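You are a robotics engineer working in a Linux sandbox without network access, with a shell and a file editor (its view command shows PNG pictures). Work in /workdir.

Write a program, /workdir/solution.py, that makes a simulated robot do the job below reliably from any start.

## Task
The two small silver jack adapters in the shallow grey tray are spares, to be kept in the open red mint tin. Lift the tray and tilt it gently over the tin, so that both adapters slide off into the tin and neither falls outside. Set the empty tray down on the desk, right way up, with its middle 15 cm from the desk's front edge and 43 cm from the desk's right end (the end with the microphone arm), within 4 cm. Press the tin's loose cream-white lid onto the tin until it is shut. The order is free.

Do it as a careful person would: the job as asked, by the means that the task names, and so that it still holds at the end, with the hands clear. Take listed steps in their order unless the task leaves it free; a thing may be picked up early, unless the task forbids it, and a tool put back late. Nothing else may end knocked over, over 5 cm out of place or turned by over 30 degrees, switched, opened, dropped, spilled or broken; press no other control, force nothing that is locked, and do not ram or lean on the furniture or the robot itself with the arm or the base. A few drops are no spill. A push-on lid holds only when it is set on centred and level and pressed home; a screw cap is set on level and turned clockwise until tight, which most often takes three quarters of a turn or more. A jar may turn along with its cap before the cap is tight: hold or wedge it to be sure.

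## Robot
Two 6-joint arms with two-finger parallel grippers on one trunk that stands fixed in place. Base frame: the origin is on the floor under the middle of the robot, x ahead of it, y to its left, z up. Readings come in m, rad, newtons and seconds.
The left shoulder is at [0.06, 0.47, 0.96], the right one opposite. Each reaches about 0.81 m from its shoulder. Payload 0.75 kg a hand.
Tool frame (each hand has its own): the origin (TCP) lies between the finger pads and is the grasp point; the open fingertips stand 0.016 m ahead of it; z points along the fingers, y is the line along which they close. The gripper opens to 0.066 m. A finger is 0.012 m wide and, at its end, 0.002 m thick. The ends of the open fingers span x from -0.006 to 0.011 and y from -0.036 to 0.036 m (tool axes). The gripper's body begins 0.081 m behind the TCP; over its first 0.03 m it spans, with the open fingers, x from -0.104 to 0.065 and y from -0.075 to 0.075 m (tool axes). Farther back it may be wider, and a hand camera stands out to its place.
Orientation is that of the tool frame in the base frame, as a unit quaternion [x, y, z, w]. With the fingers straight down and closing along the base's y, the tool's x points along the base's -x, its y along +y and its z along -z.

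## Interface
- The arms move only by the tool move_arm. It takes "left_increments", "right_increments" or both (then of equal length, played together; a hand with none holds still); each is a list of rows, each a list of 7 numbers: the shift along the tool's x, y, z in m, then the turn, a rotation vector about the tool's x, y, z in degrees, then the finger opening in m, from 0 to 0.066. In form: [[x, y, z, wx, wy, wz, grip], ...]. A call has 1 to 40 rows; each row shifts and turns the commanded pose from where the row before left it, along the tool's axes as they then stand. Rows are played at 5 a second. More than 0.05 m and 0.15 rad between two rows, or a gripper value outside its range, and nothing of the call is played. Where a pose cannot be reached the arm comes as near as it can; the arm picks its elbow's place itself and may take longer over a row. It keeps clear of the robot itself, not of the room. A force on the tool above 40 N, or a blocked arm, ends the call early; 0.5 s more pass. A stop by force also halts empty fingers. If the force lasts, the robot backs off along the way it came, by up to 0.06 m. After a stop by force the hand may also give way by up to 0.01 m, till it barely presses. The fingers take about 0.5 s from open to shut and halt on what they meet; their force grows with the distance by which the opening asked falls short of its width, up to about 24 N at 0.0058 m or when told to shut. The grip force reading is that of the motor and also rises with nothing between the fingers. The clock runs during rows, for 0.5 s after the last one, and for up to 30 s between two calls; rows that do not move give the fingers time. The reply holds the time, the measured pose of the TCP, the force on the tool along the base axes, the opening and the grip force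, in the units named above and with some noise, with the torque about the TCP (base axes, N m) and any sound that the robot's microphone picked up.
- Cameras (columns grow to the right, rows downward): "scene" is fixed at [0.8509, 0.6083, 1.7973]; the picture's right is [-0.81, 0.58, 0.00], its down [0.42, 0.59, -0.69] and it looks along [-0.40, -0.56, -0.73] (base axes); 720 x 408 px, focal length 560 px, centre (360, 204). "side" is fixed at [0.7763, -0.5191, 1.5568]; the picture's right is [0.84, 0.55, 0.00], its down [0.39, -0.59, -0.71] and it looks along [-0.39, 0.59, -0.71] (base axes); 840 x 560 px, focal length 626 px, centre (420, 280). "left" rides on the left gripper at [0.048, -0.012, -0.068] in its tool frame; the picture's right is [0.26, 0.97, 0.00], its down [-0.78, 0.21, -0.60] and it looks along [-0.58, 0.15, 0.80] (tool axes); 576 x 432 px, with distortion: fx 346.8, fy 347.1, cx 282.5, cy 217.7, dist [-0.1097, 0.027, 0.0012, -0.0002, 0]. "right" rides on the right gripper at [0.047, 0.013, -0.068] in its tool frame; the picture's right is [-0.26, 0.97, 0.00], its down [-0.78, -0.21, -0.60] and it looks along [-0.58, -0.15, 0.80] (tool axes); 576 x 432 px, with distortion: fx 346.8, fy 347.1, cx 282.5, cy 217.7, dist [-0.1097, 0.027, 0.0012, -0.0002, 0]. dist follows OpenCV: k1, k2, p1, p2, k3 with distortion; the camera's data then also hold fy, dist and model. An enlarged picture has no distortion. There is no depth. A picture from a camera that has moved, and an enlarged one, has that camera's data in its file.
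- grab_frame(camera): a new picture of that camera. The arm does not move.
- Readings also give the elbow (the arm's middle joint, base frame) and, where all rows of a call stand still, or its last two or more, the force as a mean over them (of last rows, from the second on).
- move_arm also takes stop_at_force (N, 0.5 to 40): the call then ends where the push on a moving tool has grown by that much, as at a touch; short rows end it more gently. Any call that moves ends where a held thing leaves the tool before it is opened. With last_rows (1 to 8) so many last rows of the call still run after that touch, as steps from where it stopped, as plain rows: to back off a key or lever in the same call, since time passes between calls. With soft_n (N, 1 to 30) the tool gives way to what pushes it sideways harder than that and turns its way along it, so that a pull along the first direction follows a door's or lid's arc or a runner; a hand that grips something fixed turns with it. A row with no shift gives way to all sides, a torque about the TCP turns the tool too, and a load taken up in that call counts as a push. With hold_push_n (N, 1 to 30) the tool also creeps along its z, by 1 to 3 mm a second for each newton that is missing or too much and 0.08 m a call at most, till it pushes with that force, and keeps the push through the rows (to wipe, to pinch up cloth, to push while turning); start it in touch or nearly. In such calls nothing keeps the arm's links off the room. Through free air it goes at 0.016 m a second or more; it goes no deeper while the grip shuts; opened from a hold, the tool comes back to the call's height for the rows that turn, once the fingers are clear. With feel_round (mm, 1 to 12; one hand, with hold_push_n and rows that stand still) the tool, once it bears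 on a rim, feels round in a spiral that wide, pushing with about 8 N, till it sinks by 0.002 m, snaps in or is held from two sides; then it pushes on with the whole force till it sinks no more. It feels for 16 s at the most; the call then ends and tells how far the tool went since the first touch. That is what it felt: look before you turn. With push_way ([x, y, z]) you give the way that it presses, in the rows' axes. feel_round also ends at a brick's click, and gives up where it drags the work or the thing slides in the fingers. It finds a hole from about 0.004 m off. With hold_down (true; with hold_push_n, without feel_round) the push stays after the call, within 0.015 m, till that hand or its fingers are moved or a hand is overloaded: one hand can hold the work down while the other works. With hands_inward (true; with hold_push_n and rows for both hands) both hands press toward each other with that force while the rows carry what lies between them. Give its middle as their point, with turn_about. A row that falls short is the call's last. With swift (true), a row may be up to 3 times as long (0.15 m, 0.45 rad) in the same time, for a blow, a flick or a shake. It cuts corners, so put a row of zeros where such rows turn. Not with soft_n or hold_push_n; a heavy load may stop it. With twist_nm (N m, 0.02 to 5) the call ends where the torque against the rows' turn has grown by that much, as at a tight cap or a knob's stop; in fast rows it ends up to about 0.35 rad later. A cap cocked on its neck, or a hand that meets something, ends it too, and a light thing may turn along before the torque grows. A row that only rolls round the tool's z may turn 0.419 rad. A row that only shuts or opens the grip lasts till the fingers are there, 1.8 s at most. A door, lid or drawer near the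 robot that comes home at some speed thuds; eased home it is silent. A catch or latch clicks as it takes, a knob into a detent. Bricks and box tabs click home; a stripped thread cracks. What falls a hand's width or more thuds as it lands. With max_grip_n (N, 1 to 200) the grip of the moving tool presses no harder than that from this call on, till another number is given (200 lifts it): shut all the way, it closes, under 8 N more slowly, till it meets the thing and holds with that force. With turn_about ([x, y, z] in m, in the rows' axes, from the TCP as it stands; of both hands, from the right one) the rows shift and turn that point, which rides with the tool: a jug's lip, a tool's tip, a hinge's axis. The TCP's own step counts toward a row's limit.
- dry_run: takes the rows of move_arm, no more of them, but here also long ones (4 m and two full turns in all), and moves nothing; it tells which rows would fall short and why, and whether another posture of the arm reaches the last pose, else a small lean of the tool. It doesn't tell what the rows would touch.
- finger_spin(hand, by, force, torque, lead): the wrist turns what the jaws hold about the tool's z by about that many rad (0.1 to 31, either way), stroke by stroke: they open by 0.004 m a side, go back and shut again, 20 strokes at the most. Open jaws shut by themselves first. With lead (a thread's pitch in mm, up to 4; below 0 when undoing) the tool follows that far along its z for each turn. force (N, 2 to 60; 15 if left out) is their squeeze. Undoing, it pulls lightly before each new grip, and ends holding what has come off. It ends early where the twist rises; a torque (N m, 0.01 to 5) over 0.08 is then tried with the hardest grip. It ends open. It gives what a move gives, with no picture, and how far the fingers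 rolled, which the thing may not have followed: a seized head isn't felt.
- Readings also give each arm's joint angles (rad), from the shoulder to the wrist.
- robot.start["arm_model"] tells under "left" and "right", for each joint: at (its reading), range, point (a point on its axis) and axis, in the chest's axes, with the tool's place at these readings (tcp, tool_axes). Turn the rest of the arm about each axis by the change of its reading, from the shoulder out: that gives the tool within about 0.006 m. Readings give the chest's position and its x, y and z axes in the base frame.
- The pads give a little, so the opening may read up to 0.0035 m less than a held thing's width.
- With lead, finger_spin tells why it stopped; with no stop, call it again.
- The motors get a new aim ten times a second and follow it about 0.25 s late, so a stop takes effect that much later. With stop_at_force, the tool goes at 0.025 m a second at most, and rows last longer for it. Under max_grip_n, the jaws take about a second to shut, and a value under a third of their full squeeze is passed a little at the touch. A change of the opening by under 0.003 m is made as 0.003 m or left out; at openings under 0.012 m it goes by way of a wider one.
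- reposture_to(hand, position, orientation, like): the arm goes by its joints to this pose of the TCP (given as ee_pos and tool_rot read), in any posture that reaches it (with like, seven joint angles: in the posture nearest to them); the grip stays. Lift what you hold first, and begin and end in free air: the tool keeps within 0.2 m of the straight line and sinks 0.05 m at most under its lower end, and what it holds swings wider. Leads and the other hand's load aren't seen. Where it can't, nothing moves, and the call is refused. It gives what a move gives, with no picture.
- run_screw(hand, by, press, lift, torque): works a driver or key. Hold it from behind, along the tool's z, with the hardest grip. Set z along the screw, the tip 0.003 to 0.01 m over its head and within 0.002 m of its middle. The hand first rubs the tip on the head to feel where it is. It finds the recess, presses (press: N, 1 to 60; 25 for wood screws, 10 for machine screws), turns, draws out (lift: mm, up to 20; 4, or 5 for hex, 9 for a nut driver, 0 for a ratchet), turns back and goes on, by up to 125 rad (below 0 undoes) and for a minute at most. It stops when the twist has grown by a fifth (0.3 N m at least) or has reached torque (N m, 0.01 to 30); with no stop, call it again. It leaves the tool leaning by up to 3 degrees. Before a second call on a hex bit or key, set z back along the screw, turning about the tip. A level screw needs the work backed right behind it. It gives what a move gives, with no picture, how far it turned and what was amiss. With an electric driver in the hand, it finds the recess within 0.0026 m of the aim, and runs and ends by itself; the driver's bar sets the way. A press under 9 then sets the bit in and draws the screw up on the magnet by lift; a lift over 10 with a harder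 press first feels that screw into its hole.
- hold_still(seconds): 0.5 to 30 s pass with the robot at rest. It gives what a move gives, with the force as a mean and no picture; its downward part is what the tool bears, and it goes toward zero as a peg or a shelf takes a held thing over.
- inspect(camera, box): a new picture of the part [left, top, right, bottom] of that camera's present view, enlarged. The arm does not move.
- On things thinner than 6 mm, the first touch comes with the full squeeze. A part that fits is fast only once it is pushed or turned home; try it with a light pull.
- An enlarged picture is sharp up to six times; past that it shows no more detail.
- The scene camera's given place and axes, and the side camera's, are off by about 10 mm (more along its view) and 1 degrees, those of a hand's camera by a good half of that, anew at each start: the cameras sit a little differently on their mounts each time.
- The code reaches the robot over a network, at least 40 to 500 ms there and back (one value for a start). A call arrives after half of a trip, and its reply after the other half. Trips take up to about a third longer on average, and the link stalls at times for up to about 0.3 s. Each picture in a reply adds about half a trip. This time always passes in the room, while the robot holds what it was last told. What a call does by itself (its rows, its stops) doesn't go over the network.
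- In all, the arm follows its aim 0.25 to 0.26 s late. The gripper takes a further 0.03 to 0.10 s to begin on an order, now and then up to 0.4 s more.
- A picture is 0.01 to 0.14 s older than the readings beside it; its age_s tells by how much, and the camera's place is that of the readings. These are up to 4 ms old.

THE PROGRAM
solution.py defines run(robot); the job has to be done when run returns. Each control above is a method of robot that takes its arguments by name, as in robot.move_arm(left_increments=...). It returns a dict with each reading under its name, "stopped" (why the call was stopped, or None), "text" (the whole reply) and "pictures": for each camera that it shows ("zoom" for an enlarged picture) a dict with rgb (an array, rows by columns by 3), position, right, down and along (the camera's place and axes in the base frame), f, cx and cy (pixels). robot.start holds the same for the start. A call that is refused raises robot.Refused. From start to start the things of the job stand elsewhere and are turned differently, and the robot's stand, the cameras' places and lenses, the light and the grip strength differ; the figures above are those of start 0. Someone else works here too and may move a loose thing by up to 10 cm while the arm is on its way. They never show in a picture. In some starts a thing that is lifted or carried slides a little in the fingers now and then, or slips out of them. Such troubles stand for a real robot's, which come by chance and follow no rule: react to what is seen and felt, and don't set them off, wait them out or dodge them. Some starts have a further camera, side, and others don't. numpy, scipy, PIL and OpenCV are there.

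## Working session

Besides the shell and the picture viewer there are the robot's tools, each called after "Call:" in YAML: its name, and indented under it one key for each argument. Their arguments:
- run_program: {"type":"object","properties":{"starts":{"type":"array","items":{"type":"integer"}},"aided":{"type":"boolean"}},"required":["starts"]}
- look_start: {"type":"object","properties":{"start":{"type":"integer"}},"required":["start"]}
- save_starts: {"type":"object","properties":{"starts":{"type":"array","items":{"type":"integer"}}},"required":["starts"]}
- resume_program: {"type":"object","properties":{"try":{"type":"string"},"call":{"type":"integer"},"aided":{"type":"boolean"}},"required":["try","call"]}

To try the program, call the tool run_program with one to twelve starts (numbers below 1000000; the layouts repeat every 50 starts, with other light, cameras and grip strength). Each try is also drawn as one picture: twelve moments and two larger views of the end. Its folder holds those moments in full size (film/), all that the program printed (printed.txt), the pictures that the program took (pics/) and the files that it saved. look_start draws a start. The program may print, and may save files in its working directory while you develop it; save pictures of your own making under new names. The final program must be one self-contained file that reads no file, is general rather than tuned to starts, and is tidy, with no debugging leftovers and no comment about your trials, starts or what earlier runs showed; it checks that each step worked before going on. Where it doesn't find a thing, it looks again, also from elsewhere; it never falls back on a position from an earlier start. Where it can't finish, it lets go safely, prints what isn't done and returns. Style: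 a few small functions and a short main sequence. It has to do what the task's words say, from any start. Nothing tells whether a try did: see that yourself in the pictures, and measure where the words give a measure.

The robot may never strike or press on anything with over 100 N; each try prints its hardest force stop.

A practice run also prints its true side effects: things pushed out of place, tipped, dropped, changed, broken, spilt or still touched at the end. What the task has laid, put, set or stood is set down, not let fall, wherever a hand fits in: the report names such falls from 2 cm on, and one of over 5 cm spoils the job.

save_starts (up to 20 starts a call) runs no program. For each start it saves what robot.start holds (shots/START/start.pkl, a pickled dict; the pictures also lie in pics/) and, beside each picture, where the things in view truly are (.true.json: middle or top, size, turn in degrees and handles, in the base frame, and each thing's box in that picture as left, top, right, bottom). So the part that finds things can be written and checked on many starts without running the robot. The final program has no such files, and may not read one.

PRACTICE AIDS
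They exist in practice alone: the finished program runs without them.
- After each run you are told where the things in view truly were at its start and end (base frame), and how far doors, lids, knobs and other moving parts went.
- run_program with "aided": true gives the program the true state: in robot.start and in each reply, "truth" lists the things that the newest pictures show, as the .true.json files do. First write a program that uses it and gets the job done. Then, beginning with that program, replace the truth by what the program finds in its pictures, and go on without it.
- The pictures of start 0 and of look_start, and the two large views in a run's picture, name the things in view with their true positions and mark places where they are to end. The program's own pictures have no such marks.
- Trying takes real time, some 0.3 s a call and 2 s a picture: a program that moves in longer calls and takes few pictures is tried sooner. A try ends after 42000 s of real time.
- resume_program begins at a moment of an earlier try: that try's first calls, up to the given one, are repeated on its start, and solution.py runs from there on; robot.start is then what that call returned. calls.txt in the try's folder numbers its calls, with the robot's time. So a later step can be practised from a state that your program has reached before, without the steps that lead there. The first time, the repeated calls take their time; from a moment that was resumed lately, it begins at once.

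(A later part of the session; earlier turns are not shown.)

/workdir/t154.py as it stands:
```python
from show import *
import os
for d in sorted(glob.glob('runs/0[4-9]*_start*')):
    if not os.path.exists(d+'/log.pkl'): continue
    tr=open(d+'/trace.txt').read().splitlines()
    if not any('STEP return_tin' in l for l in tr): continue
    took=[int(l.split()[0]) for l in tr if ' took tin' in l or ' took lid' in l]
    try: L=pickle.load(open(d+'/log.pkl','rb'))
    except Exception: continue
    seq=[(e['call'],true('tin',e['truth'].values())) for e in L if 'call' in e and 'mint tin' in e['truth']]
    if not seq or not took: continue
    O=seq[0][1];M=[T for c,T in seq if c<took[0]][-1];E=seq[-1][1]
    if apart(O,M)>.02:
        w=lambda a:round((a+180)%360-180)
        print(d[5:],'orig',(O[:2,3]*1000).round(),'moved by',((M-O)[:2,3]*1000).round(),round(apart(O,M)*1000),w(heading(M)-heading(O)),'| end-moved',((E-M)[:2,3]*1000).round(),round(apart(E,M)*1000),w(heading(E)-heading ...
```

Call:
run_program:
  starts: [302,314,327,0,140,44,138,132,151,66]
  aided: true

```text
start 302: the program ran to its end; ended at 496 s after 354 calls; force stops 0; side effects: none; picture: runs/082_start302/film.png
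truly, at the start (base frame, m): badge blank tray middle [0.4, -0.18, 0.807], turned -90.0 degrees; mint tin middle [0.509, 0.019, 0.835], turned 78.0 degrees; jack adapter middle [0.4, -0.196, 0.809], turned -90.0 degrees; jack adapter middle [0.409, -0.171, 0.809], turned -90.0 degrees; studio desk top [0.42, -0.01, 0.8], turned -90.0 degrees; microphone boom middle [0.422, -0.336, 1.223], turned to 45.0 degrees (shut -5.0, open 45.0); mint tin lid middle [0.4, 0.1, 0.806], turned -90.0 degrees; headphones middle [0.421, 0.344, 0.842], turned -70.0 degrees; gate pedal footswitch middle [0.566, -0.192, 0.847], slid to -0.0 (shut 0.0, open 0.004); chorus pedal footswitch middle [0.596, -0.117, 0.847], slid to -0.0 (shut 0.0, open 0.004)
truly, at the end (base frame, m): badge blank tray middle [0.382, -0.291, 0.807], turned -113.0 degrees; mint tin middle [0.512, 0.019, 0.835], turned 76.0 degrees; jack adapter middle [0.522, 0.013, 0.808], turned 73.0 degrees; jack adapter middle [0.505, 0.014, 0.808], turned 87.0 degrees; studio desk top [0.42, -0.01, 0.8], turned -90.0 degrees; headphones middle [0.421, 0.344, 0.842], turned -70.0 degrees; microphone boom middle [0.422, -0.336, 1.223], turned to 45.0 degrees (shut -5.0, open 45.0); headphone lead middle [0.396, 0.523, 0.808]; right arrow key middle [0.267, -0.091, 0.678], slid to -0.0 (shut 0.0, open 0.002); microphone arm middle [0.294, -0.629, 0.965], turned to -20.0 degrees (shut -20.0, open 80.0); down arrow key middle [0.267, -0.072, 0.678], slid to -0.0 (shut 0.0, open 0.002); left arrow key middle [0.267, -0.052, 0.678], slid to -0.0 (shut 0.0, open 0.002); gate pedal footswitch middle [0.566, -0.192, 0.847], slid to -0.0 (shut 0.0, open 0.004); space bar middle [0.267, 0.11, 0.678], slid to -0.0 (shut 0.0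, open 0.002); mint tin lid middle [0.512, 0.019, 0.876], turned -102.0 degrees; right control key middle [0.267, 0.004, 0.678], slid to -0.0 (shut 0.0, open 0.002)
truly, parts that move: microphone boom turns from -5 (shut) to 45 (open) degrees: 45 at the start, 45 to 45 on the way, 45 at the end; gate pedal footswitch slides from 0 (shut) to 4 (open) mm: -0 at the start, -0 to -0 on the way, -0 at the end; chorus pedal footswitch slides from 0 (shut) to 4 (open) mm: -0 at the start, -0 to -0 on the way, -0 at the end; microphone arm turns from -20 (shut) to 80 (open) degrees: -20 at the start, -20 to -20 on the way, -20 at the end; monitor controller mono switch turns from 0 (shut) to 38 (open) degrees: -0 at the start, -0 to -0 on the way, -0 at the end; monitor controller mute switch turns from 0 (shut) to 38 (open) degrees: -0 at the start, -0 to -0 on the way, -0 at the end; left alt key slides from 0 (shut) to 2 (open) mm: -0 at the start, -0 to -0 on the way, -0 at the end; function key slides from 0 (shut) to 2 (open) mm: -0 at the start, -0 to -0 on the way, -0 at the end
The job is done.

start 314: the program ran to its end; ended at 544 s after 353 calls; force stops 0; side effects: none; picture: runs/082_start314/film.png
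truly, at the start (base frame, m): badge blank tray middle [0.45, -0.13, 0.807], turned -90.0 degrees; mint tin middle [0.557, 0.056, 0.835], turned -96.0 degrees; jack adapter middle [0.45, -0.146, 0.809], turned -90.0 degrees; jack adapter middle [0.459, -0.121, 0.809], turned -90.0 degrees; studio desk top [0.47, 0.04, 0.8], turned -90.0 degrees; microphone boom middle [0.472, -0.286, 1.223], turned to 45.0 degrees (shut -5.0, open 45.0); mint tin lid middle [0.45, 0.15, 0.806], turned -90.0 degrees; gate pedal footswitch middle [0.616, -0.142, 0.847], slid to -0.0 (shut 0.0, open 0.004); headphones middle [0.471, 0.394, 0.842], turned -70.0 degrees; preamp power switch middle [0.682, -0.24, 0.911], turned to 38.0 degrees (shut 0.0, open 38.0); microphone arm middle [0.344, -0.579, 0.965], turned to -20.0 degrees (shut -20.0, open 80.0); chorus pedal footswitch middle [0.646, -0.068, 0.847], slid to -0.0 (shut 0.0, open 0.004); preamp phantom switch middle [0.682, -0.285, 0.902], turned to -0.0 degrees (shut 0.0, open 38.0)
truly, at the end (base frame, m): badge blank tray middle [0.449, -0.253, 0.807], turned -114.0 degrees; mint tin middle [0.56, 0.05, 0.835], turned -84.0 degrees; jack adapter middle [0.567, 0.058, 0.808], turned 120.0 degrees; jack adapter middle [0.549, 0.048, 0.808], turned 89.0 degrees; studio desk top [0.47, 0.04, 0.8], turned -90.0 degrees; headphones middle [0.471, 0.394, 0.842], turned -70.0 degrees; microphone arm middle [0.344, -0.579, 0.965], turned to -20.0 degrees (shut -20.0, open 80.0); microphone boom middle [0.472, -0.286, 1.223], turned to 45.0 degrees (shut -5.0, open 45.0); computer mouse middle [0.39, -0.43, 0.679], turned -98.0 degrees; right arrow key middle [0.317, -0.041, 0.678], slid to -0.0 (shut 0.0, open 0.002); headphone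 lead middle [0.446, 0.573, 0.808]; down arrow key middle [0.317, -0.022, 0.678], slid to -0.0 (shut 0.0, open 0.002); computer keyboard middle [0.359, 0.12, 0.667], turned -90.0 degrees; left arrow key middle [0.317, -0.002, 0.678], slid to -0.0 (shut 0.0, open 0.002); mint tin lid middle [0.56, 0.05, 0.876], turned -85.0 degrees; gate pedal footswitch middle [0.616, -0.142, 0.847], slid to -0.0 (shut 0.0, open 0.004)
truly, parts that move: microphone boom turns from -5 (shut) to 45 (open) degrees: 45 at the start, 45 to 45 on the way, 45 at the end; gate pedal footswitch slides from 0 (shut) to 4 (open) mm: -0 at the start, -0 to -0 on the way, -0 at the end; preamp power switch turns from 0 (shut) to 38 (open) degrees: 38 at the start, 38 to 38 on the way, 38 at the end; microphone arm turns from -20 (shut) to 80 (open) degrees: -20 at the start, -20 to -20 on the way, -20 at the end; chorus pedal footswitch slides from 0 (shut) to 4 (open) mm: -0 at the start, -0 to -0 on the way, -0 at the end; preamp phantom switch turns from 0 (shut) to 38 (open) degrees: -0 at the start, -0 to -0 on the way, -0 at the end; right arrow key slides from 0 (shut) to 2 (open) mm: -0 at the start, -0 to -0 on the way, -0 at the end; down arrow key slides from 0 (shut) to 2 (open) mm: -0 at the start, -0 to -0 on the way, -0 at the end
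The job is done.

start 327: the program ran to its end; ended at 455 s after 335 calls; force stops 0; side effects: none; picture: runs/082_start327/film.png
truly, at the start (base frame, m): badge blank tray middle [0.45, -0.13, 0.807], turned -90.0 degrees; mint tin middle [0.532, 0.067, 0.835], turned 98.0 degrees; jack adapter middle [0.45, -0.146, 0.809], turned -90.0 degrees; jack adapter middle [0.459, -0.121, 0.809], turned -90.0 degrees; studio desk top [0.47, 0.04, 0.8], turned -90.0 degrees; microphone boom middle [0.472, -0.286, 1.223], turned to 45.0 degrees (shut -5.0, open 45.0); mint tin lid middle [0.45, 0.15, 0.806], turned -90.0 degrees; headphones middle [0.471, 0.395, 0.842], turned -70.0 degrees; gate pedal footswitch middle [0.616, -0.142, 0.847], slid to -0.0 (shut 0.0, open 0.004)
truly, at the end (base frame, m): badge blank tray middle [0.435, -0.234, 0.807], turned -110.0 degrees; mint tin middle [0.534, 0.069, 0.835], turned 98.0 degrees; jack adapter middle [0.537, 0.079, 0.813], turned 57.0 degrees; jack adapter middle [0.528, 0.062, 0.808], turned 94.0 degrees; studio desk top [0.47, 0.04, 0.8], turned -90.0 degrees; headphones middle [0.471, 0.395, 0.842], turned -70.0 degrees; microphone arm middle [0.345, -0.579, 0.965], turned to -20.0 degrees (shut -20.0, open 80.0); microphone boom middle [0.472, -0.286, 1.223], turned to 45.0 degrees (shut -5.0, open 45.0); computer mouse middle [0.39, -0.43, 0.679], turned -98.0 degrees; right arrow key middle [0.317, -0.041, 0.678], slid to -0.0 (shut 0.0, open 0.002); mint tin lid middle [0.534, 0.069, 0.876], turned -82.0 degrees; down arrow key middle [0.317, -0.022, 0.678], slid to -0.0 (shut 0.0, open 0.002); computer keyboard middle [0.359, 0.12, 0.667], turned -90.0 degrees; left arrow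 key middle [0.317, -0.002, 0.678], slid to -0.0 (shut 0.0, open 0.002); gate pedal footswitch middle [0.616, -0.142, 0.847], slid to -0.0 (shut 0.0, open 0.004); vocal microphone lead middle [0.498, -0.608, 0.824]
truly, parts that move: microphone boom turns from -5 (shut) to 45 (open) degrees: 45 at the start, 45 to 45 on the way, 45 at the end; gate pedal footswitch slides from 0 (shut) to 4 (open) mm: -0 at the start, -0 to -0 on the way, -0 at the end; microphone arm turns from -20 (shut) to 80 (open) degrees: -20 at the start, -20 to -20 on the way, -20 at the end; function key slides from 0 (shut) to 2 (open) mm: -0 at the start, -0 to -0 on the way, -0 at the end; space bar slides from 0 (shut) to 2 (open) mm: -0 at the start, -0 to -0 on the way, -0 at the end; left alt key slides from 0 (shut) to 2 (open) mm: -0 at the start, -0 to -0 on the way, -0 at the end; right alt key slides from 0 (shut) to 2 (open) mm: -0 at the start, -0 to -0 on the way, -0 at the end; right control key slides from 0 (shut) to 2 (open) mm: -0 at the start, -0 to -0 on the way, -0 at the end
The job is done.

start 0: the program ran to its end; ended at 536 s after 380 calls; force stops 0; side effects: none; picture: runs/082_start0/film.png
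truly, at the start (base frame, m): badge blank tray middle [0.5, -0.18, 0.807], turned -90.0 degrees; mint tin middle [0.623, 0.044, 0.835], turned 93.0 degrees; jack adapter middle [0.5, -0.196, 0.809], turned -90.0 degrees; jack adapter middle [0.509, -0.171, 0.809], turned -90.0 degrees; studio desk top [0.52, -0.01, 0.8], turned -90.0 degrees; microphone boom middle [0.522, -0.336, 1.223], turned to 45.0 degrees (shut -5.0, open 45.0); mint tin lid middle [0.5, 0.1, 0.806], turned -90.0 degrees; headphones middle [0.521, 0.344, 0.842], turned -70.0 degrees
truly, at the end (base frame, m): badge blank tray middle [0.492, -0.3, 0.807], turned -110.0 degrees; mint tin middle [0.62, 0.047, 0.835], turned 117.0 degrees; jack adapter middle [0.605, 0.039, 0.808], turned 117.0 degrees; jack adapter middle [0.618, 0.047, 0.808], turned 133.0 degrees; studio desk top [0.52, -0.01, 0.8], turned -90.0 degrees; headphones middle [0.521, 0.344, 0.842], turned -70.0 degrees; right arrow key middle [0.367, -0.091, 0.678], slid to -0.0 (shut 0.0, open 0.002); microphone arm middle [0.394, -0.629, 0.965], turned to -20.0 degrees (shut -20.0, open 80.0); down arrow key middle [0.367, -0.072, 0.678], slid to -0.0 (shut 0.0, open 0.002); microphone boom middle [0.522, -0.336, 1.223], turned to 45.0 degrees (shut -5.0, open 45.0); up arrow key middle [0.387, -0.072, 0.678], slid to -0.0 (shut 0.0, open 0.002); headphone lead middle [0.496, 0.523, 0.808]; left arrow key middle [0.367, -0.052, 0.678], slid to -0.0 (shut 0.0, open 0.002); computer mouse middle [0.44, -0.48, 0.679], turned -98.0 degrees; right shift key middle [0.391, -0.006, 0.678], slid to -0.0 (shut 0.0, open 0.002); enter key middle [0.412, -0.013, 0.678], slid to -0.0 (shut 0.0, open 0.002)
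truly, parts that move: microphone boom turns from -5 (shut) to 45 (open) degrees: 45 at the start, 45 to 45 on the way, 45 at the end; right arrow key slides from 0 (shut) to 2 (open) mm: -0 at the start, -0 to -0 on the way, -0 at the end; left alt key slides from 0 (shut) to 2 (open) mm: -0 at the start, -0 to -0 on the way, -0 at the end; function key slides from 0 (shut) to 2 (open) mm: -0 at the start, -0 to -0 on the way, -0 at the end; left control key slides from 0 (shut) to 2 (open) mm: -0 at the start, -0 to -0 on the way, -0 at the end; space bar slides from 0 (shut) to 2 (open) mm: -0 at the start, -0 to -0 on the way, -0 at the end; full stop key slides from 0 (shut) to 2 (open) mm: -0 at the start, -0 to -0 on the way, -0 at the end; right alt key slides from 0 (shut) to 2 (open) mm: -0 at the start, -0 to -0 on the way, -0 at the end
The job is done.

start 140: the program ran to its end; ended at 532 s after 351 calls; force stops 0; side effects: none; picture: runs/082_start140/film.png
truly, at the start (base frame, m): badge blank tray middle [0.5, -0.18, 0.807], turned -90.0 degrees; mint tin middle [0.408, -0.095, 0.835], turned 86.0 degrees; jack adapter middle [0.5, -0.196, 0.809], turned -90.0 degrees; jack adapter middle [0.509, -0.171, 0.809], turned -90.0 degrees; studio desk top [0.52, -0.01, 0.8], turned -90.0 degrees; microphone boom middle [0.522, -0.336, 1.223], turned to 45.0 degrees (shut -5.0, open 45.0); mint tin lid middle [0.5, 0.1, 0.806], turned -90.0 degrees; headphones middle [0.521, 0.345, 0.842], turned -70.0 degrees
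truly, at the end (base frame, m): badge blank tray middle [0.483, -0.312, 0.807], turned -115.0 degrees; mint tin middle [0.417, -0.098, 0.835], turned 83.0 degrees; jack adapter middle [0.407, -0.098, 0.808], turned 78.0 degrees; jack adapter middle [0.429, -0.102, 0.808], turned 93.0 degrees; studio desk top [0.52, -0.01, 0.8], turned -90.0 degrees; mint tin lid middle [0.417, -0.098, 0.876], turned -95.0 degrees; headphones middle [0.521, 0.345, 0.842], turned -70.0 degrees; right arrow key middle [0.367, -0.091, 0.678], slid to -0.0 (shut 0.0, open 0.002); down arrow key middle [0.367, -0.072, 0.678], slid to -0.0 (shut 0.0, open 0.002); up arrow key middle [0.387, -0.072, 0.678], slid to -0.0 (shut 0.0, open 0.002); left arrow key middle [0.367, -0.052, 0.678], slid to -0.0 (shut 0.0, open 0.002); headphone lead middle [0.495, 0.523, 0.808]; microphone arm middle [0.395, -0.629, 0.965], turned to -20.0 degrees (shut -20.0, open 80.0); microphone boom middle [0.522, -0.336, 1.223], turned to 45.0 degrees (shut -5.0, open 45.0); space bar middle [0.367, 0.11, 0.678], slid to -0.0 (shut 0.0, open 0.002); computer mouse middle [0.44, -0.48, 0.679], turned -98.0 degrees
truly, parts that move: microphone boom turns from -5 (shut) to 45 (open) degrees: 45 at the start, 45 to 45 on the way, 45 at the end; left alt key slides from 0 (shut) to 2 (open) mm: -0 at the start, -0 to -0 on the way, -0 at the end; function key slides from 0 (shut) to 2 (open) mm: -0 at the start, -0 to -0 on the way, -0 at the end; left control key slides from 0 (shut) to 2 (open) mm: -0 at the start, -0 to -0 on the way, -0 at the end; space bar slides from 0 (shut) to 2 (open) mm: -0 at the start, -0 to -0 on the way, -0 at the end; n key slides from 0 (shut) to 2 (open) mm: -0 at the start, -0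 to -0 on the way, -0 at the end; m key slides from 0 (shut) to 2 (open) mm: -0 at the start, -0 to -0 on the way, -0 at the end; comma key slides from 0 (shut) to 2 (open) mm: -0 at the start, -0 to -0 on the way, -0 at the end
The job is done.

start 44: the program ran to its end; ended at 452 s after 335 calls; force stops 0; side effects: none; picture: runs/082_start44/film.png
truly, at the start (base frame, m): badge blank tray middle [0.4, -0.13, 0.807], turned -90.0 degrees; mint tin middle [0.483, 0.118, 0.835], turned 94.0 degrees; jack adapter middle [0.4, -0.146, 0.809], turned -90.0 degrees; jack adapter middle [0.409, -0.121, 0.809], turned -90.0 degrees; studio desk top [0.42, 0.04, 0.8], turned -90.0 degrees; microphone boom middle [0.422, -0.286, 1.223], turned to 45.0 degrees (shut -5.0, open 45.0); mint tin lid middle [0.4, 0.15, 0.806], turned -90.0 degrees; gate pedal footswitch middle [0.566, -0.142, 0.847], slid to -0.0 (shut 0.0, open 0.004); headphones middle [0.421, 0.395, 0.842], turned -70.0 degrees; chorus pedal footswitch middle [0.596, -0.067, 0.847], slid to -0.0 (shut 0.0, open 0.004); preamp power switch middle [0.632, -0.239, 0.911], turned to 38.0 degrees (shut 0.0, open 38.0); gate pedal middle [0.6, -0.145, 0.82], turned -95.0 degrees
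truly, at the end (base frame, m): badge blank tray middle [0.387, -0.252, 0.807], turned -113.0 degrees; mint tin middle [0.487, 0.116, 0.835], turned 94.0 degrees; jack adapter middle [0.5, 0.112, 0.808], turned 105.0 degrees; jack adapter middle [0.472, 0.115, 0.808], turned 97.0 degrees; studio desk top [0.42, 0.04, 0.8], turned -90.0 degrees; headphones middle [0.421, 0.395, 0.842], turned -70.0 degrees; microphone arm middle [0.295, -0.579, 0.965], turned to -20.0 degrees (shut -20.0, open 80.0); microphone boom middle [0.422, -0.286, 1.223], turned to 45.0 degrees (shut -5.0, open 45.0); mint tin lid middle [0.487, 0.116, 0.876], turned -87.0 degrees; headphone lead middle [0.395, 0.573, 0.808]; right arrow key middle [0.267, -0.041, 0.678], slid to -0.0 (shut 0.0, open 0.002); gate pedal footswitch middle [0.566, -0.142, 0.847], slid to -0.0 (shut 0.0, open 0.004); down arrow key middle [0.267, -0.022, 0.678], slid to -0.0 (shut 0.0, open 0.002); computer keyboard middle [0.309, 0.12, 0.667], turned -90.0 degrees; left arrow key middle [0.267, -0.002, 0.678], slid to -0.0 (shut 0.0, open 0.002); preamp phantom switch middle [0.632, -0.285, 0.902], turned to -0.0 degrees (shut 0.0, open 38.0)
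truly, parts that move: microphone boom turns from -5 (shut) to 45 (open) degrees: 45 at the start, 45 to 45 on the way, 45 at the end; gate pedal footswitch slides from 0 (shut) to 4 (open) mm: -0 at the start, -0 to -0 on the way, -0 at the end; chorus pedal footswitch slides from 0 (shut) to 4 (open) mm: -0 at the start, -0 to -0 on the way, -0 at the end; preamp power switch turns from 0 (shut) to 38 (open) degrees: 38 at the start, 38 to 38 on the way, 38 at the end; microphone arm turns from -20 (shut) to 80 (open) degrees: -20 at the start, -20 to -20 on the way, -20 at the end; monitor controller mono switch turns from 0 (shut) to 38 (open) degrees: -0 at the start, -0 to -0 on the way, -0 at the end; function key slides from 0 (shut) to 2 (open) mm: -0 at the start, -0 to -0 on the way, -0 at the end; space bar slides from 0 (shut) to 2 (open) mm: -0 at the start, -0 to -0 on the way, -0 at the end
The job is done.

start 138: the program ran to its end; ended at 433 s after 375 calls; force stops 0; side effects: none; picture: runs/082_start138/film.png
truly, at the start (base frame, m): badge blank tray middle [0.4, -0.13, 0.807], turned -90.0 degrees; mint tin middle [0.547, 0.079, 0.835], turned -82.0 degrees; jack adapter middle [0.4, -0.146, 0.809], turned -90.0 degrees; jack adapter middle [0.409, -0.121, 0.809], turned -90.0 degrees; studio desk top [0.42, 0.04, 0.8], turned -90.0 degrees; microphone boom middle [0.422, -0.286, 1.223], turned to 45.0 degrees (shut -5.0, open 45.0); mint tin lid middle [0.4, 0.15, 0.806], turned -90.0 degrees; gate pedal footswitch middle [0.566, -0.142, 0.847], slid to -0.0 (shut 0.0, open 0.004); preamp power switch middle [0.632, -0.24, 0.911], turned to 38.0 degrees (shut 0.0, open 38.0); preamp phantom switch middle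 [0.632, -0.285, 0.902], turned to -0.0 degrees (shut 0.0, open 38.0); chorus pedal footswitch middle [0.596, -0.067, 0.847], slid to -0.0 (shut 0.0, open 0.004); gate pedal middle [0.6, -0.145, 0.82], turned -95.0 degrees; gate pedal depth knob middle [0.633, -0.163, 0.848], turned to 108.0 degrees (shut 0.0, open 270.0); preamp pad switch middle [0.632, -0.33, 0.902], turned to -0.0 degrees (shut 0.0, open 38.0); gate pedal level knob middle [0.635, -0.133, 0.848], turned to 108.0 degrees (shut 0.0, open 270.0); headphones middle [0.421, 0.394, 0.842], turned -70.0 degrees
truly, at the end (base frame, m): badge blank tray middle [0.396, -0.264, 0.807], turned -109.0 degrees; mint tin middle [0.529, 0.101, 0.835], turned -83.0 degrees; jack adapter middle [0.54, 0.102, 0.808], turned -83.0 degrees; jack adapter middle [0.517, 0.095, 0.808], turned 89.0 degrees; studio desk top [0.42, 0.04, 0.8], turned -90.0 degrees; headphones middle [0.421, 0.394, 0.842], turned -70.0 degrees; microphone arm middle [0.294, -0.579, 0.965], turned to -20.0 degrees (shut -20.0, open 80.0); microphone boom middle [0.422, -0.286, 1.223], turned to 45.0 degrees (shut -5.0, open 45.0); space bar middle [0.267, 0.16, 0.678], slid to -0.0 (shut 0.0, open 0.002); mint tin lid middle [0.529, 0.101, 0.876], turned -82.0 degrees; right arrow key middle [0.267, -0.041, 0.678], slid to -0.0 (shut 0.0, open 0.002); headphone lead middle [0.396, 0.573, 0.808]; gate pedal footswitch middle [0.566, -0.142, 0.847], slid to -0.0 (shut 0.0, open 0.004); down arrow key middle [0.267, -0.022, 0.678], slid to -0.0 (shut 0.0, open 0.002); computer keyboard middle [0.309, 0.12, 0.667], turned -90.0 degrees; right alt key middle [0.267, 0.084, 0.678], slid to -0.0 (shut 0.0, open 0.002)
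truly, parts that move: microphone boom turns from -5 (shut) to 45 (open) degrees: 45 at the start, 45 to 45 on the way, 45 at the end; gate pedal footswitch slides from 0 (shut) to 4 (open) mm: -0 at the start, -0 to -0 on the way, -0 at the end; preamp power switch turns from 0 (shut) to 38 (open) degrees: 38 at the start, 38 to 38 on the way, 38 at the end; preamp phantom switch turns from 0 (shut) to 38 (open) degrees: -0 at the start, -0 to -0 on the way, -0 at the end; chorus pedal footswitch slides from 0 (shut) to 4 (open) mm: -0 at the start, -0 to -0 on the way, -0 at the end; gate pedal depth knob turns from 0 (shut) to 270 (open) degrees: 108 at the start, 108 to 108 on the way, 108 at the end; preamp pad switch turns from 0 (shut) to 38 (open) degrees: -0 at the start, -0 to -0 on the way, -0 at the end; gate pedal level knob turns from 0 (shut) to 270 (open) degrees: 108 at the start, 108 to 108 on the way, 108 at the end
The job is done.

start 132: the program ran to its end; ended at 549 s after 354 calls; force stops 0; side effects: none; picture: runs/082_start132/film.png
truly, at the start (base frame, m): badge blank tray middle [0.5, -0.13, 0.807], turned -90.0 degrees; mint tin middle [0.406, 0.085, 0.835], turned 125.0 degrees; jack adapter middle [0.5, -0.146, 0.809], turned -90.0 degrees; jack adapter middle [0.509, -0.121, 0.809], turned -90.0 degrees; studio desk top [0.52, 0.04, 0.8], turned -90.0 degrees; microphone boom middle [0.522, -0.286, 1.223], turned to 45.0 degrees (shut -5.0, open 45.0); mint tin lid middle [0.5, 0.15, 0.806], turned -90.0 degrees; headphones middle [0.521, 0.395, 0.842], turned -70.0 degrees
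truly, at the end (base frame, m): badge blank tray middle [0.486, -0.235, 0.807], turned -114.0 degrees; mint tin middle [0.402, 0.087, 0.835], turned 123.0 degrees; jack adapter middle [0.41, 0.096, 0.808], turned 121.0 degrees; jack adapter middle [0.393, 0.081, 0.808], turned 119.0 degrees; studio desk top [0.52, 0.04, 0.8], turned -90.0 degrees; mint tin lid middle [0.402, 0.087, 0.876], turned -55.0 degrees; headphones middle [0.521, 0.395, 0.842], turned -70.0 degrees; microphone arm middle [0.395, -0.579, 0.965], turned to -20.0 degrees (shut -20.0, open 80.0); computer mouse middle [0.44, -0.43, 0.679], turned -98.0 degrees; microphone boom middle [0.522, -0.286, 1.223], turned to 45.0 degrees (shut -5.0, open 45.0); right arrow key middle [0.367, -0.041, 0.678], slid to -0.0 (shut 0.0, open 0.002); right alt key middle [0.367, 0.084, 0.678], slid to -0.0 (shut 0.0, open 0.002); down arrow key middle [0.367, -0.022, 0.678], slid to -0.0 (shut 0.0, open 0.002); computer keyboard middle [0.409, 0.12, 0.667], turned -90.0 degrees; headphone lead middle [0.495, 0.573, 0.808]; up arrow key middle [0.387, -0.022, 0.678], slid to -0.0 (shut 0.0, open 0.002)
truly, parts that move: microphone boom turns from -5 (shut) to 45 (open) degrees: 45 at the start, 45 to 45 on the way, 45 at the end; microphone arm turns from -20 (shut) to 80 (open) degrees: -20 at the start, -20 to -20 on the way, -20 at the end; function key slides from 0 (shut) to 2 (open) mm: -0 at the start, -0 to -0 on the way, -0 at the end; space bar slides from 0 (shut) to 2 (open) mm: -0 at the start, -0 to -0 on the way, -0 at the end; left alt key slides from 0 (shut) to 2 (open) mm: -0 at the start, -0 to -0 on the way, -0 at the end; left control key slides from 0 (shut) to 2 (open) mm: -0 at the start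, -0 to -0 on the way, -0 at the end; right alt key slides from 0 (shut) to 2 (open) mm: -0 at the start, -0 to -0 on the way, -0 at the end; right control key slides from 0 (shut) to 2 (open) mm: -0 at the start, -0 to -0 on the way, -0 at the end
Trouble: the tin is not seen where it should be.
The job is done.

start 151: the program ran to its end; ended at 523 s after 401 calls; force stops 0; side effects: none; picture: runs/082_start151/film.png
truly, at the start (base frame, m): badge blank tray middle [0.5, -0.13, 0.807], turned -90.0 degrees; mint tin middle [0.579, 0.003, 0.835], turned 19.0 degrees; jack adapter middle [0.5, -0.146, 0.809], turned -90.0 degrees; jack adapter middle [0.509, -0.121, 0.809], turned -90.0 degrees; studio desk top [0.52, 0.04, 0.8], turned -90.0 degrees; microphone boom middle [0.522, -0.286, 1.223], turned to 45.0 degrees (shut -5.0, open 45.0); mint tin lid middle [0.5, 0.15, 0.806], turned -90.0 degrees; microphone arm middle [0.394, -0.579, 0.965], turned to -20.0 degrees (shut -20.0, open 80.0)
truly, at the end (base frame, m): badge blank tray middle [0.482, -0.246, 0.807], turned -113.0 degrees; mint tin middle [0.571, 0.0, 0.835], turned 21.0 degrees; jack adapter middle [0.568, -0.007, 0.814], turned 53.0 degrees; jack adapter middle [0.578, 0.003, 0.808], turned 152.0 degrees; studio desk top [0.52, 0.04, 0.8], turned -90.0 degrees; headphones middle [0.521, 0.394, 0.842], turned -70.0 degrees; microphone arm middle [0.394, -0.579, 0.965], turned to -20.0 degrees (shut -20.0, open 80.0); computer mouse middle [0.44, -0.43, 0.679], turned -98.0 degrees; microphone boom middle [0.522, -0.286, 1.223], turned to 45.0 degrees (shut -5.0, open 45.0); right arrow key middle [0.367, -0.041, 0.678], slid to -0.0 (shut 0.0, open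 0.002); up arrow key middle [0.387, -0.022, 0.678], slid to -0.0 (shut 0.0, open 0.002); computer keyboard middle [0.409, 0.12, 0.667], turned -90.0 degrees; headphone lead middle [0.496, 0.573, 0.808]
truly, parts that move: microphone boom turns from -5 (shut) to 45 (open) degrees: 45 at the start, 45 to 45 on the way, 45 at the end; microphone arm turns from -20 (shut) to 80 (open) degrees: -20 at the start, -20 to -20 on the way, -20 at the end; function key slides from 0 (shut) to 2 (open) mm: -0 at the start, -0 to -0 on the way, -0 at the end; space bar slides from 0 (shut) to 2 (open) mm: -0 at the start, -0 to -0 on the way, -0 at the end; left alt key slides from 0 (shut) to 2 (open) mm: -0 at the start, -0 to -0 on the way, -0 at the end; left control key slides from 0 (shut) to 2 (open) mm: -0 at the start, -0 to -0 on the way, -0 at the end; right alt key slides from 0 (shut) to 2 (open) mm: -0 at the start, -0 to -0 on the way, -0 at the end; slash key slides from 0 (shut) to 2 (open) mm: -0 at the start, -0 to -0 on the way, -0 at the end
Trouble: the right arm has stopped in row 5 (right hand): the held thing left the tool; the commanded pose is now the measured one.
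Trouble: the right hand has missed its grasp.
The job is done.

start 66: the program ran to its end; ended at 534 s after 376 calls; force stops 0; side effects: none; picture: runs/082_start66/film.png
truly, at the start (base frame, m): badge blank tray middle [0.4, -0.13, 0.807], turned -90.0 degrees; mint tin middle [0.359, 0.052, 0.835], turned 101.0 degrees; jack adapter middle [0.4, -0.146, 0.809], turned -90.0 degrees; jack adapter middle [0.409, -0.121, 0.809], turned -90.0 degrees; studio desk top [0.42, 0.04, 0.8], turned -90.0 degrees; microphone boom middle [0.422, -0.286, 1.223], turned to 45.0 degrees (shut -5.0, open 45.0); mint tin lid middle [0.4, 0.15, 0.806], turned -90.0 degrees; gate pedal footswitch middle [0.566, -0.142, 0.847], slid to -0.0 (shut 0.0, open 0.004); headphones middle [0.421, 0.394, 0.842], turned -70.0 degrees; pick box lid middle [0.62, 0.015, 0.849], turned -78.0 degrees; preamp power switch middle [0.632, -0.24, 0.911], turned to 38.0 degrees (shut 0.0, open 38.0); chorus pedal footswitch middle [0.596, -0.067, 0.847], slid to -0.0 (shut 0.0, open 0.004)
truly, at the end (base frame, m): badge blank tray middle [0.387, -0.257, 0.807], turned -121.0 degrees; mint tin middle [0.336, 0.071, 0.835], turned 97.0 degrees; jack adapter middle [0.351, 0.07, 0.808], turned -87.0 degrees; jack adapter middle [0.333, 0.064, 0.808], turned 70.0 degrees; studio desk top [0.42, 0.04, 0.8], turned -90.0 degrees; headphones middle [0.421, 0.394, 0.842], turned -70.0 degrees; mint tin lid middle [0.336, 0.071, 0.876], turned -81.0 degrees; microphone arm middle [0.294, -0.579, 0.965], turned to -20.0 degrees (shut -20.0, open 80.0); microphone boom middle [0.422, -0.286, 1.223], turned to 45.0 degrees (shut -5.0, open 45.0); headphone lead middle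 [0.396, 0.573, 0.808]; right arrow key middle [0.267, -0.041, 0.678], slid to -0.0 (shut 0.0, open 0.002); down arrow key middle [0.267, -0.022, 0.678], slid to -0.0 (shut 0.0, open 0.002); gate pedal footswitch middle [0.566, -0.142, 0.847], slid to -0.0 (shut 0.0, open 0.004); computer keyboard middle [0.309, 0.12, 0.667], turned -90.0 degrees; left arrow key middle [0.267, -0.002, 0.678], slid to -0.0 (shut 0.0, open 0.002); preamp phantom switch middle [0.632, -0.285, 0.902], turned to -0.0 degrees (shut 0.0, open 38.0)
truly, parts that move: microphone boom turns from -5 (shut) to 45 (open) degrees: 45 at the start, 45 to 45 on the way, 45 at the end; gate pedal footswitch slides from 0 (shut) to 4 (open) mm: -0 at the start, -0 to -0 on the way, -0 at the end; preamp power switch turns from 0 (shut) to 38 (open) degrees: 38 at the start, 38 to 38 on the way, 38 at the end; chorus pedal footswitch slides from 0 (shut) to 4 (open) mm: -0 at the start, -0 to -0 on the way, -0 at the end; microphone arm turns from -20 (shut) to 80 (open) degrees: -20 at the start, -20 to -20 on the way, -20 at the end; function key slides from 0 (shut) to 2 (open) mm: -0 at the start, -0 to -0 on the way, -0 at the end; space bar slides from 0 (shut) to 2 (open) mm: -0 at the start, -0 to -0 on the way, -0 at the end; left alt key slides from 0 (shut) to 2 (open) mm: -0 at the start, -0 to -0 on the way, -0 at the end
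The job is done.
```

```bash
cd /workdir && for s in 66 138 0; do echo "== $s"; grep -E "examine (tin|lid)|took (tin|lid)|STEP|TROUBLE" runs/082_start$s/trace.txt | cut -c1-150; done
```

```text
== 66
15 view_desk TROUBLE the tray is not seen standing near its place
22 view_desk TROUBLE the tray is not seen standing near its place
29 view_desk TROUBLE the tray is not seen standing near its place
53 #23 examine lid 0.98 398,169,784/5,1,97 G 18,-6,-16 E -2,19,-16/7
53 ==== STEP survey True [('tin', '359,52,800', 101), ('lid', '400,150,800', -90)]
97 #30 examine tin 0.99 358,65,782/6,0,107 G 3,-8,-18 E 3,14,-19/6
106 took tin left lean 20 to 430,-0,800/0,0,-95
123 #33 examine tin 0.91 432,12,785/5,3,87 G -10,3,-15 E 2,12,-15/6
267 ==== STEP fill_tin True [('tin', '434,-1,800', 82), ('lid', '400,150,800', -90)]
271 ==== STEP place_tray True [('tin', '434,-1,800', 82), ('lid', '400,150,800', -90)]
275 #70 examine tin 0.94 432,9,785/5,3,88 G -9,0,-15 E 1,12,-15/6
278 #71 examine lid 0.95 398,166,787/5,1,97 G 12,-6,-13 E -2,16,-13/7
289 took lid left lean 20 to 432,9,895/0,0,-92
340 ==== STEP shut_tin True [('tin', '431,2,800', 81), ('lid', '431,2,870', -97)]
343 #80 examine lid 0.99 426,13,857/5,2,88 G 11,-9,-13 E -4,12,-13/5
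346 #81 examine lid 0.87 416,22,867/3,1,89 G -1,0,-3 E -14,21,-3/6
357 took lid left lean 20 to 348,74,870/0,0,-73
375 #84 examine lid 0.99 331,81,857/6,1,104 G 6,-8,-13 E -5,10,-13/5
375 ==== STEP return_tin True [('tin', '336,71,800', 97), ('lid', '336,71,870', -81)]
== 138
33 #12 examine lid 0.94 400,153,789/1,-3,86 G 10,-4,-11 E 0,3,-11/-4
33 ==== STEP survey True [('tin', '547,79,800', -82), ('lid', '400,150,800', -90)]
78 #19 examine tin 0.87 549,82,789/0,3,-86 G 0,3,-11 E 2,2,-11/-4
88 took tin left lean 30 to 430,-0,800/0,0,-95
106 #22 examine tin 0.99 435,1,790/1,2,-88 G -4,4,-10 E 2,2,-11/-4
226 ==== STEP fill_tin True [('tin', '432,-3,800', -84), ('lid', '400,150,800', -90)]
265 ==== STEP place_tray True [('tin', '432,-3,800', -84), ('lid', '400,150,800', -90)]
269 #57 examine tin 1.00 434,1,789/0,2,-88 G -0,3,-11 E 2,3,-11/-4
272 #58 examine lid 0.95 399,153,790/0,-3,87 G 8,-3,-10 E -1,3,-10/-3
284 took lid left lean 20 to 434,1,895/0,0,92
340 ==== STEP shut_tin True [('tin', '431,-2,800', -84), ('lid', '431,-2,870', -84)]
343 #69 examine lid 0.97 431,4,861/-0,-3,93 G 8,-6,-9 E -0,5,-9/-3
346 #70 examine lid 0.97 431,4,861/0,-3,93 G 9,-6,-9 E -0,6,-9/-3
356 took lid left lean 30 to 530,98,870/0,0,-86
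374 #73 examine lid 0.89 529,104,860/-0,-3,94 G 11,-2,-10 E -0,3,-10/-4
374 ==== STEP return_tin True [('tin', '529,101,800', -83), ('lid', '529,101,870', -82)]
== 0
34 #12 examine lid 0.97 500,100,793/1,-0,90 G 8,-1,-7 E 0,0,-7/0
34 ==== STEP survey True [('tin', '623,44,800', 93), ('lid', '500,100,800', -90)]
81 #19 examine tin 0.80 627,42,793/0,0,93 G -8,5,-7 E 4,-2,-7/-0
90 took tin left lean 50 to 430,-0,800/0,0,-95
110 #22 examine tin 0.90 416,-5,793/0,0,74 G -2,7,-7 E 2,-2,-7/1
247 ==== STEP fill_tin True [('tin', '414,-4,800', 73), ('lid', '500,100,800', -90)]
251 ==== STEP place_tray True [('tin', '414,-4,800', 73), ('lid', '500,100,800', -90)]
256 #57 examine tin 0.90 415,-7,792/0,0,74 G -4,5,-8 E 1,-3,-8/1
259 #58 examine lid 0.96 500,100,794/1,-0,90 G 6,-3,-6 E 0,0,-6/0
272 took lid left lean 30 to 415,-7,895/0,0,74
339 ==== STEP shut_tin True [('tin', '410,-2,800', 72), ('lid', '410,-2,870', -110)]
342 #71 examine lid 0.96 409,-2,863/0,0,70 G 6,-6,-7 E -0,-0,-7/0
345 #72 examine lid 0.95 409,-2,863/0,0,70 G 6,-6,-7 E -1,-0,-7/0
359 took lid left lean 50 to 627,42,870/0,0,-67
379 #75 examine lid 0.93 617,49,866/2,-0,114 G 8,0,-4 E -3,2,-4/-1
379 ==== STEP return_tin True [('tin', '620,47,800', 117), ('lid', '620,47,870', -65)]
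```

View /workdir/runs/082_start0/film.png

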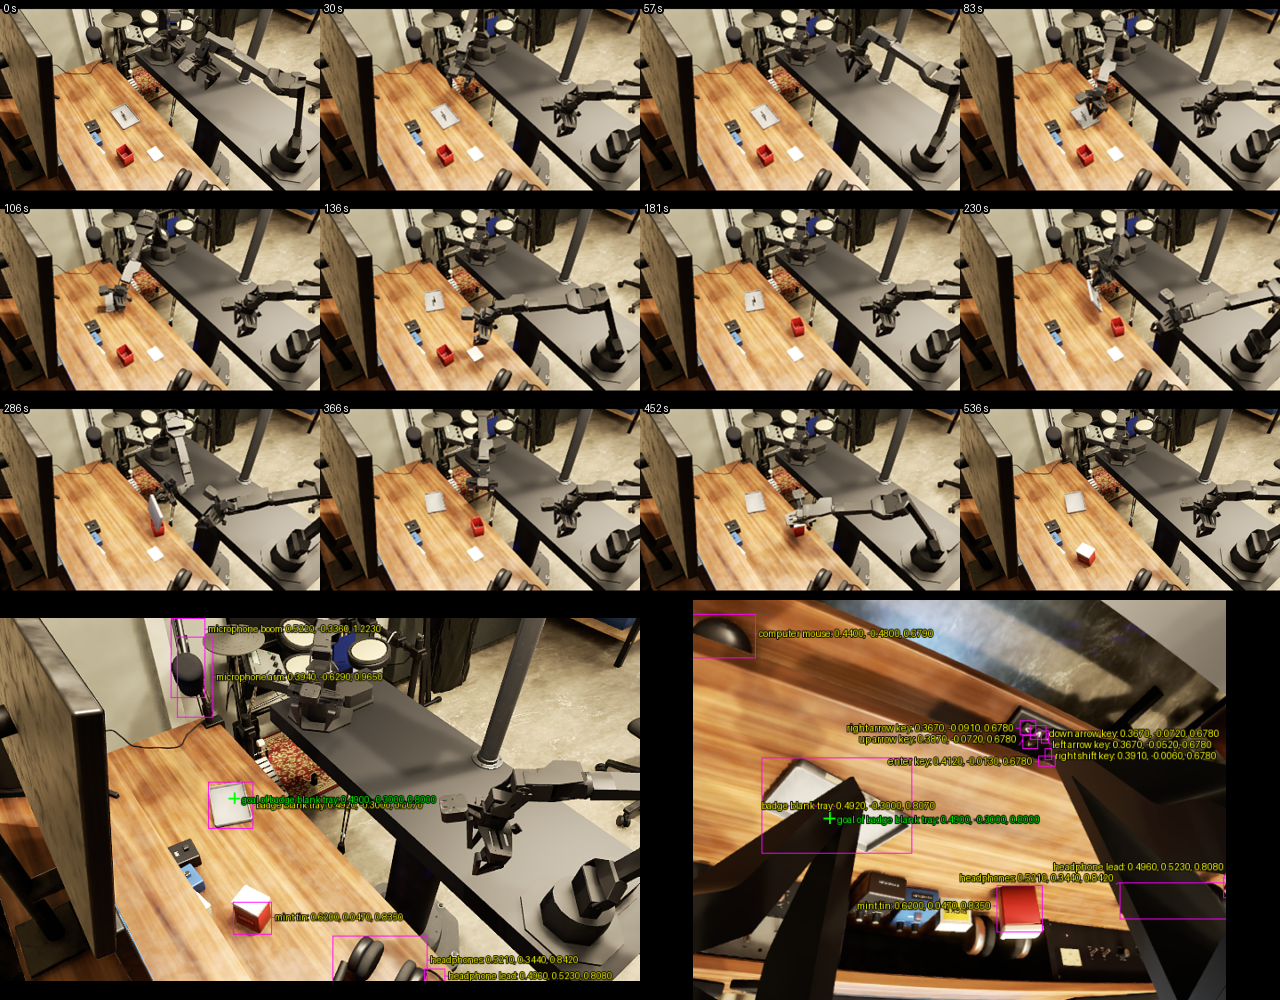

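```bash
cd /workdir && sed -e "s#runs/0\[4-9\]\*_start\*#runs/082_start*#" t154.py > t161.py && python3 t161.py; for s in 302 314 327; do echo "== $s"; grep -E "(examine|take) (tin)|took (tin|lid)|TROUBLE" runs/082_start$s/trace.txt | cut -c1-150; done; echo; grep -E "(examine|take) (tin)|took (tin|lid)|TROUBLE" runs/076_start302/trace.txt | cut -c1-150
```

```text
082_start132 orig [406.  85.] moved by [ 3. 64.] 64 1 | end-moved [ -7. -62.] 62 -3 | end-orig 4
082_start151 orig [579.   3.] moved by [20. 87.] 89 1 | end-moved [-28. -90.] 94 1 | end-orig 9
== 302
78 #19 examine tin 0.84 505,18,793/-2,-3,-100 G -6,3,-7 E -2,1,-7/2
82 #20 examine tin 0.98 515,32,799/-3,-0,81 G -12,-13,-1 E 4,14,-1/3
84 #21 take tin 0.84 517,29,793/-3,0,80 G 3,-4,-6 E 7,10,-7/2
95 took tin right lean 40 to 430,-10,800/0,0,85
115 #23 examine tin 0.93 424,-15,795/3,3,84 G -9,7,-5 E -2,0,-5/2
243 #54 examine tin 0.93 423,-17,794/3,3,85 G -10,7,-6 E -2,1,-6/2
259 took lid left lean 30 to 423,-17,895/0,0,-95
332 took lid right lean 50 to 513,28,870/0,0,80
== 314
75 #19 examine tin 0.75 562,47,799/-0,2,86 G -13,8,-1 E 5,-8,-1/2
77 #20 take tin 0.80 560,47,804/-1,3,87 G -2,0,5 E 3,-7,3/3
82 took tin left lean 40 to 430,-0,800/0,0,85
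101 #22 examine tin 0.95 430,-2,799/1,2,90 G -15,13,-1 E 4,-9,-1/2
251 #59 examine tin 0.95 430,-4,799/-1,-2,-89 G -13,11,-1 E 3,-10,-1/2
269 took lid left lean 20 to 430,-4,895/0,0,-89
330 took lid left lean 50 to 563,47,870/0,0,96
== 327
79 #19 examine tin 0.96 535,66,794/1,1,100 G -10,6,-6 E 4,-1,-6/2
81 #20 take tin 0.93 532,62,800/-2,-1,-81 G -3,-3,6 E 1,-4,-0/1
88 took tin left lean 30 to 430,-0,800/0,0,-95
108 #22 examine tin 0.94 432,4,794/-1,-1,-95 G -7,7,-6 E 3,-0,-6/1
233 #53 examine tin 0.95 431,2,794/-1,-1,-94 G -7,6,-6 E 3,-1,-6/1
248 took lid left lean 20 to 431,2,895/0,0,-94
315 took lid left lean 30 to 535,66,870/0,0,-80

77 #19 examine tin 0.83 506,18,793/-2,-3,-100 G -6,3,-7 E -2,1,-7/2
81 #20 examine tin 0.97 515,32,799/-3,-0,81 G -12,-13,-1 E 4,13,-1/3
83 #21 take tin 0.31 542,43,806/-3,0,81 G 27,10,8 E -18,-14,6/-1
83 take TROUBLE the tin is not seen where it should be
92 #24 examine tin 0.93 563,72,801/3,-0,-96 G -24,-24,1 E 3,15,1/2
95 #25 examine tin 0.91 564,70,802/-3,0,84 G -26,-26,2 E 4,13,2/2
97 #26 take tin 0.86 567,63,801/-4,-0,83 G 3,-6,-1 E 6,7,1/1
106 took tin right lean 50 to 430,-10,800/0,0,85
128 #28 examine tin 0.89 418,-22,795/3,3,73 G -9,9,-5 E -1,0,-5/2
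256 #59 examine tin 0.89 418,-22,794/-3,-3,-108 G -6,6,-6 E -2,1,-6/3
260 #60 examine tin 0.96 427,-6,798/-2,-1,72 G -12,-12,-2 E 3,14,-2/3
262 #61 take tin 0.95 426,-13,796/-2,-0,72 G -1,-6,-3 E 3,8,-4/3
272 took tin right lean 20 to 430,-10,800/0,0,85
292 #63 examine tin 0.94 426,-18,794/3,3,84 G -7,4,-6 E -1,1,-6/2
304 took lid left lean 30 to 426,-18,895/0,0,-96
380 took lid left lean 40 to 547,67,870/0,0,94
```

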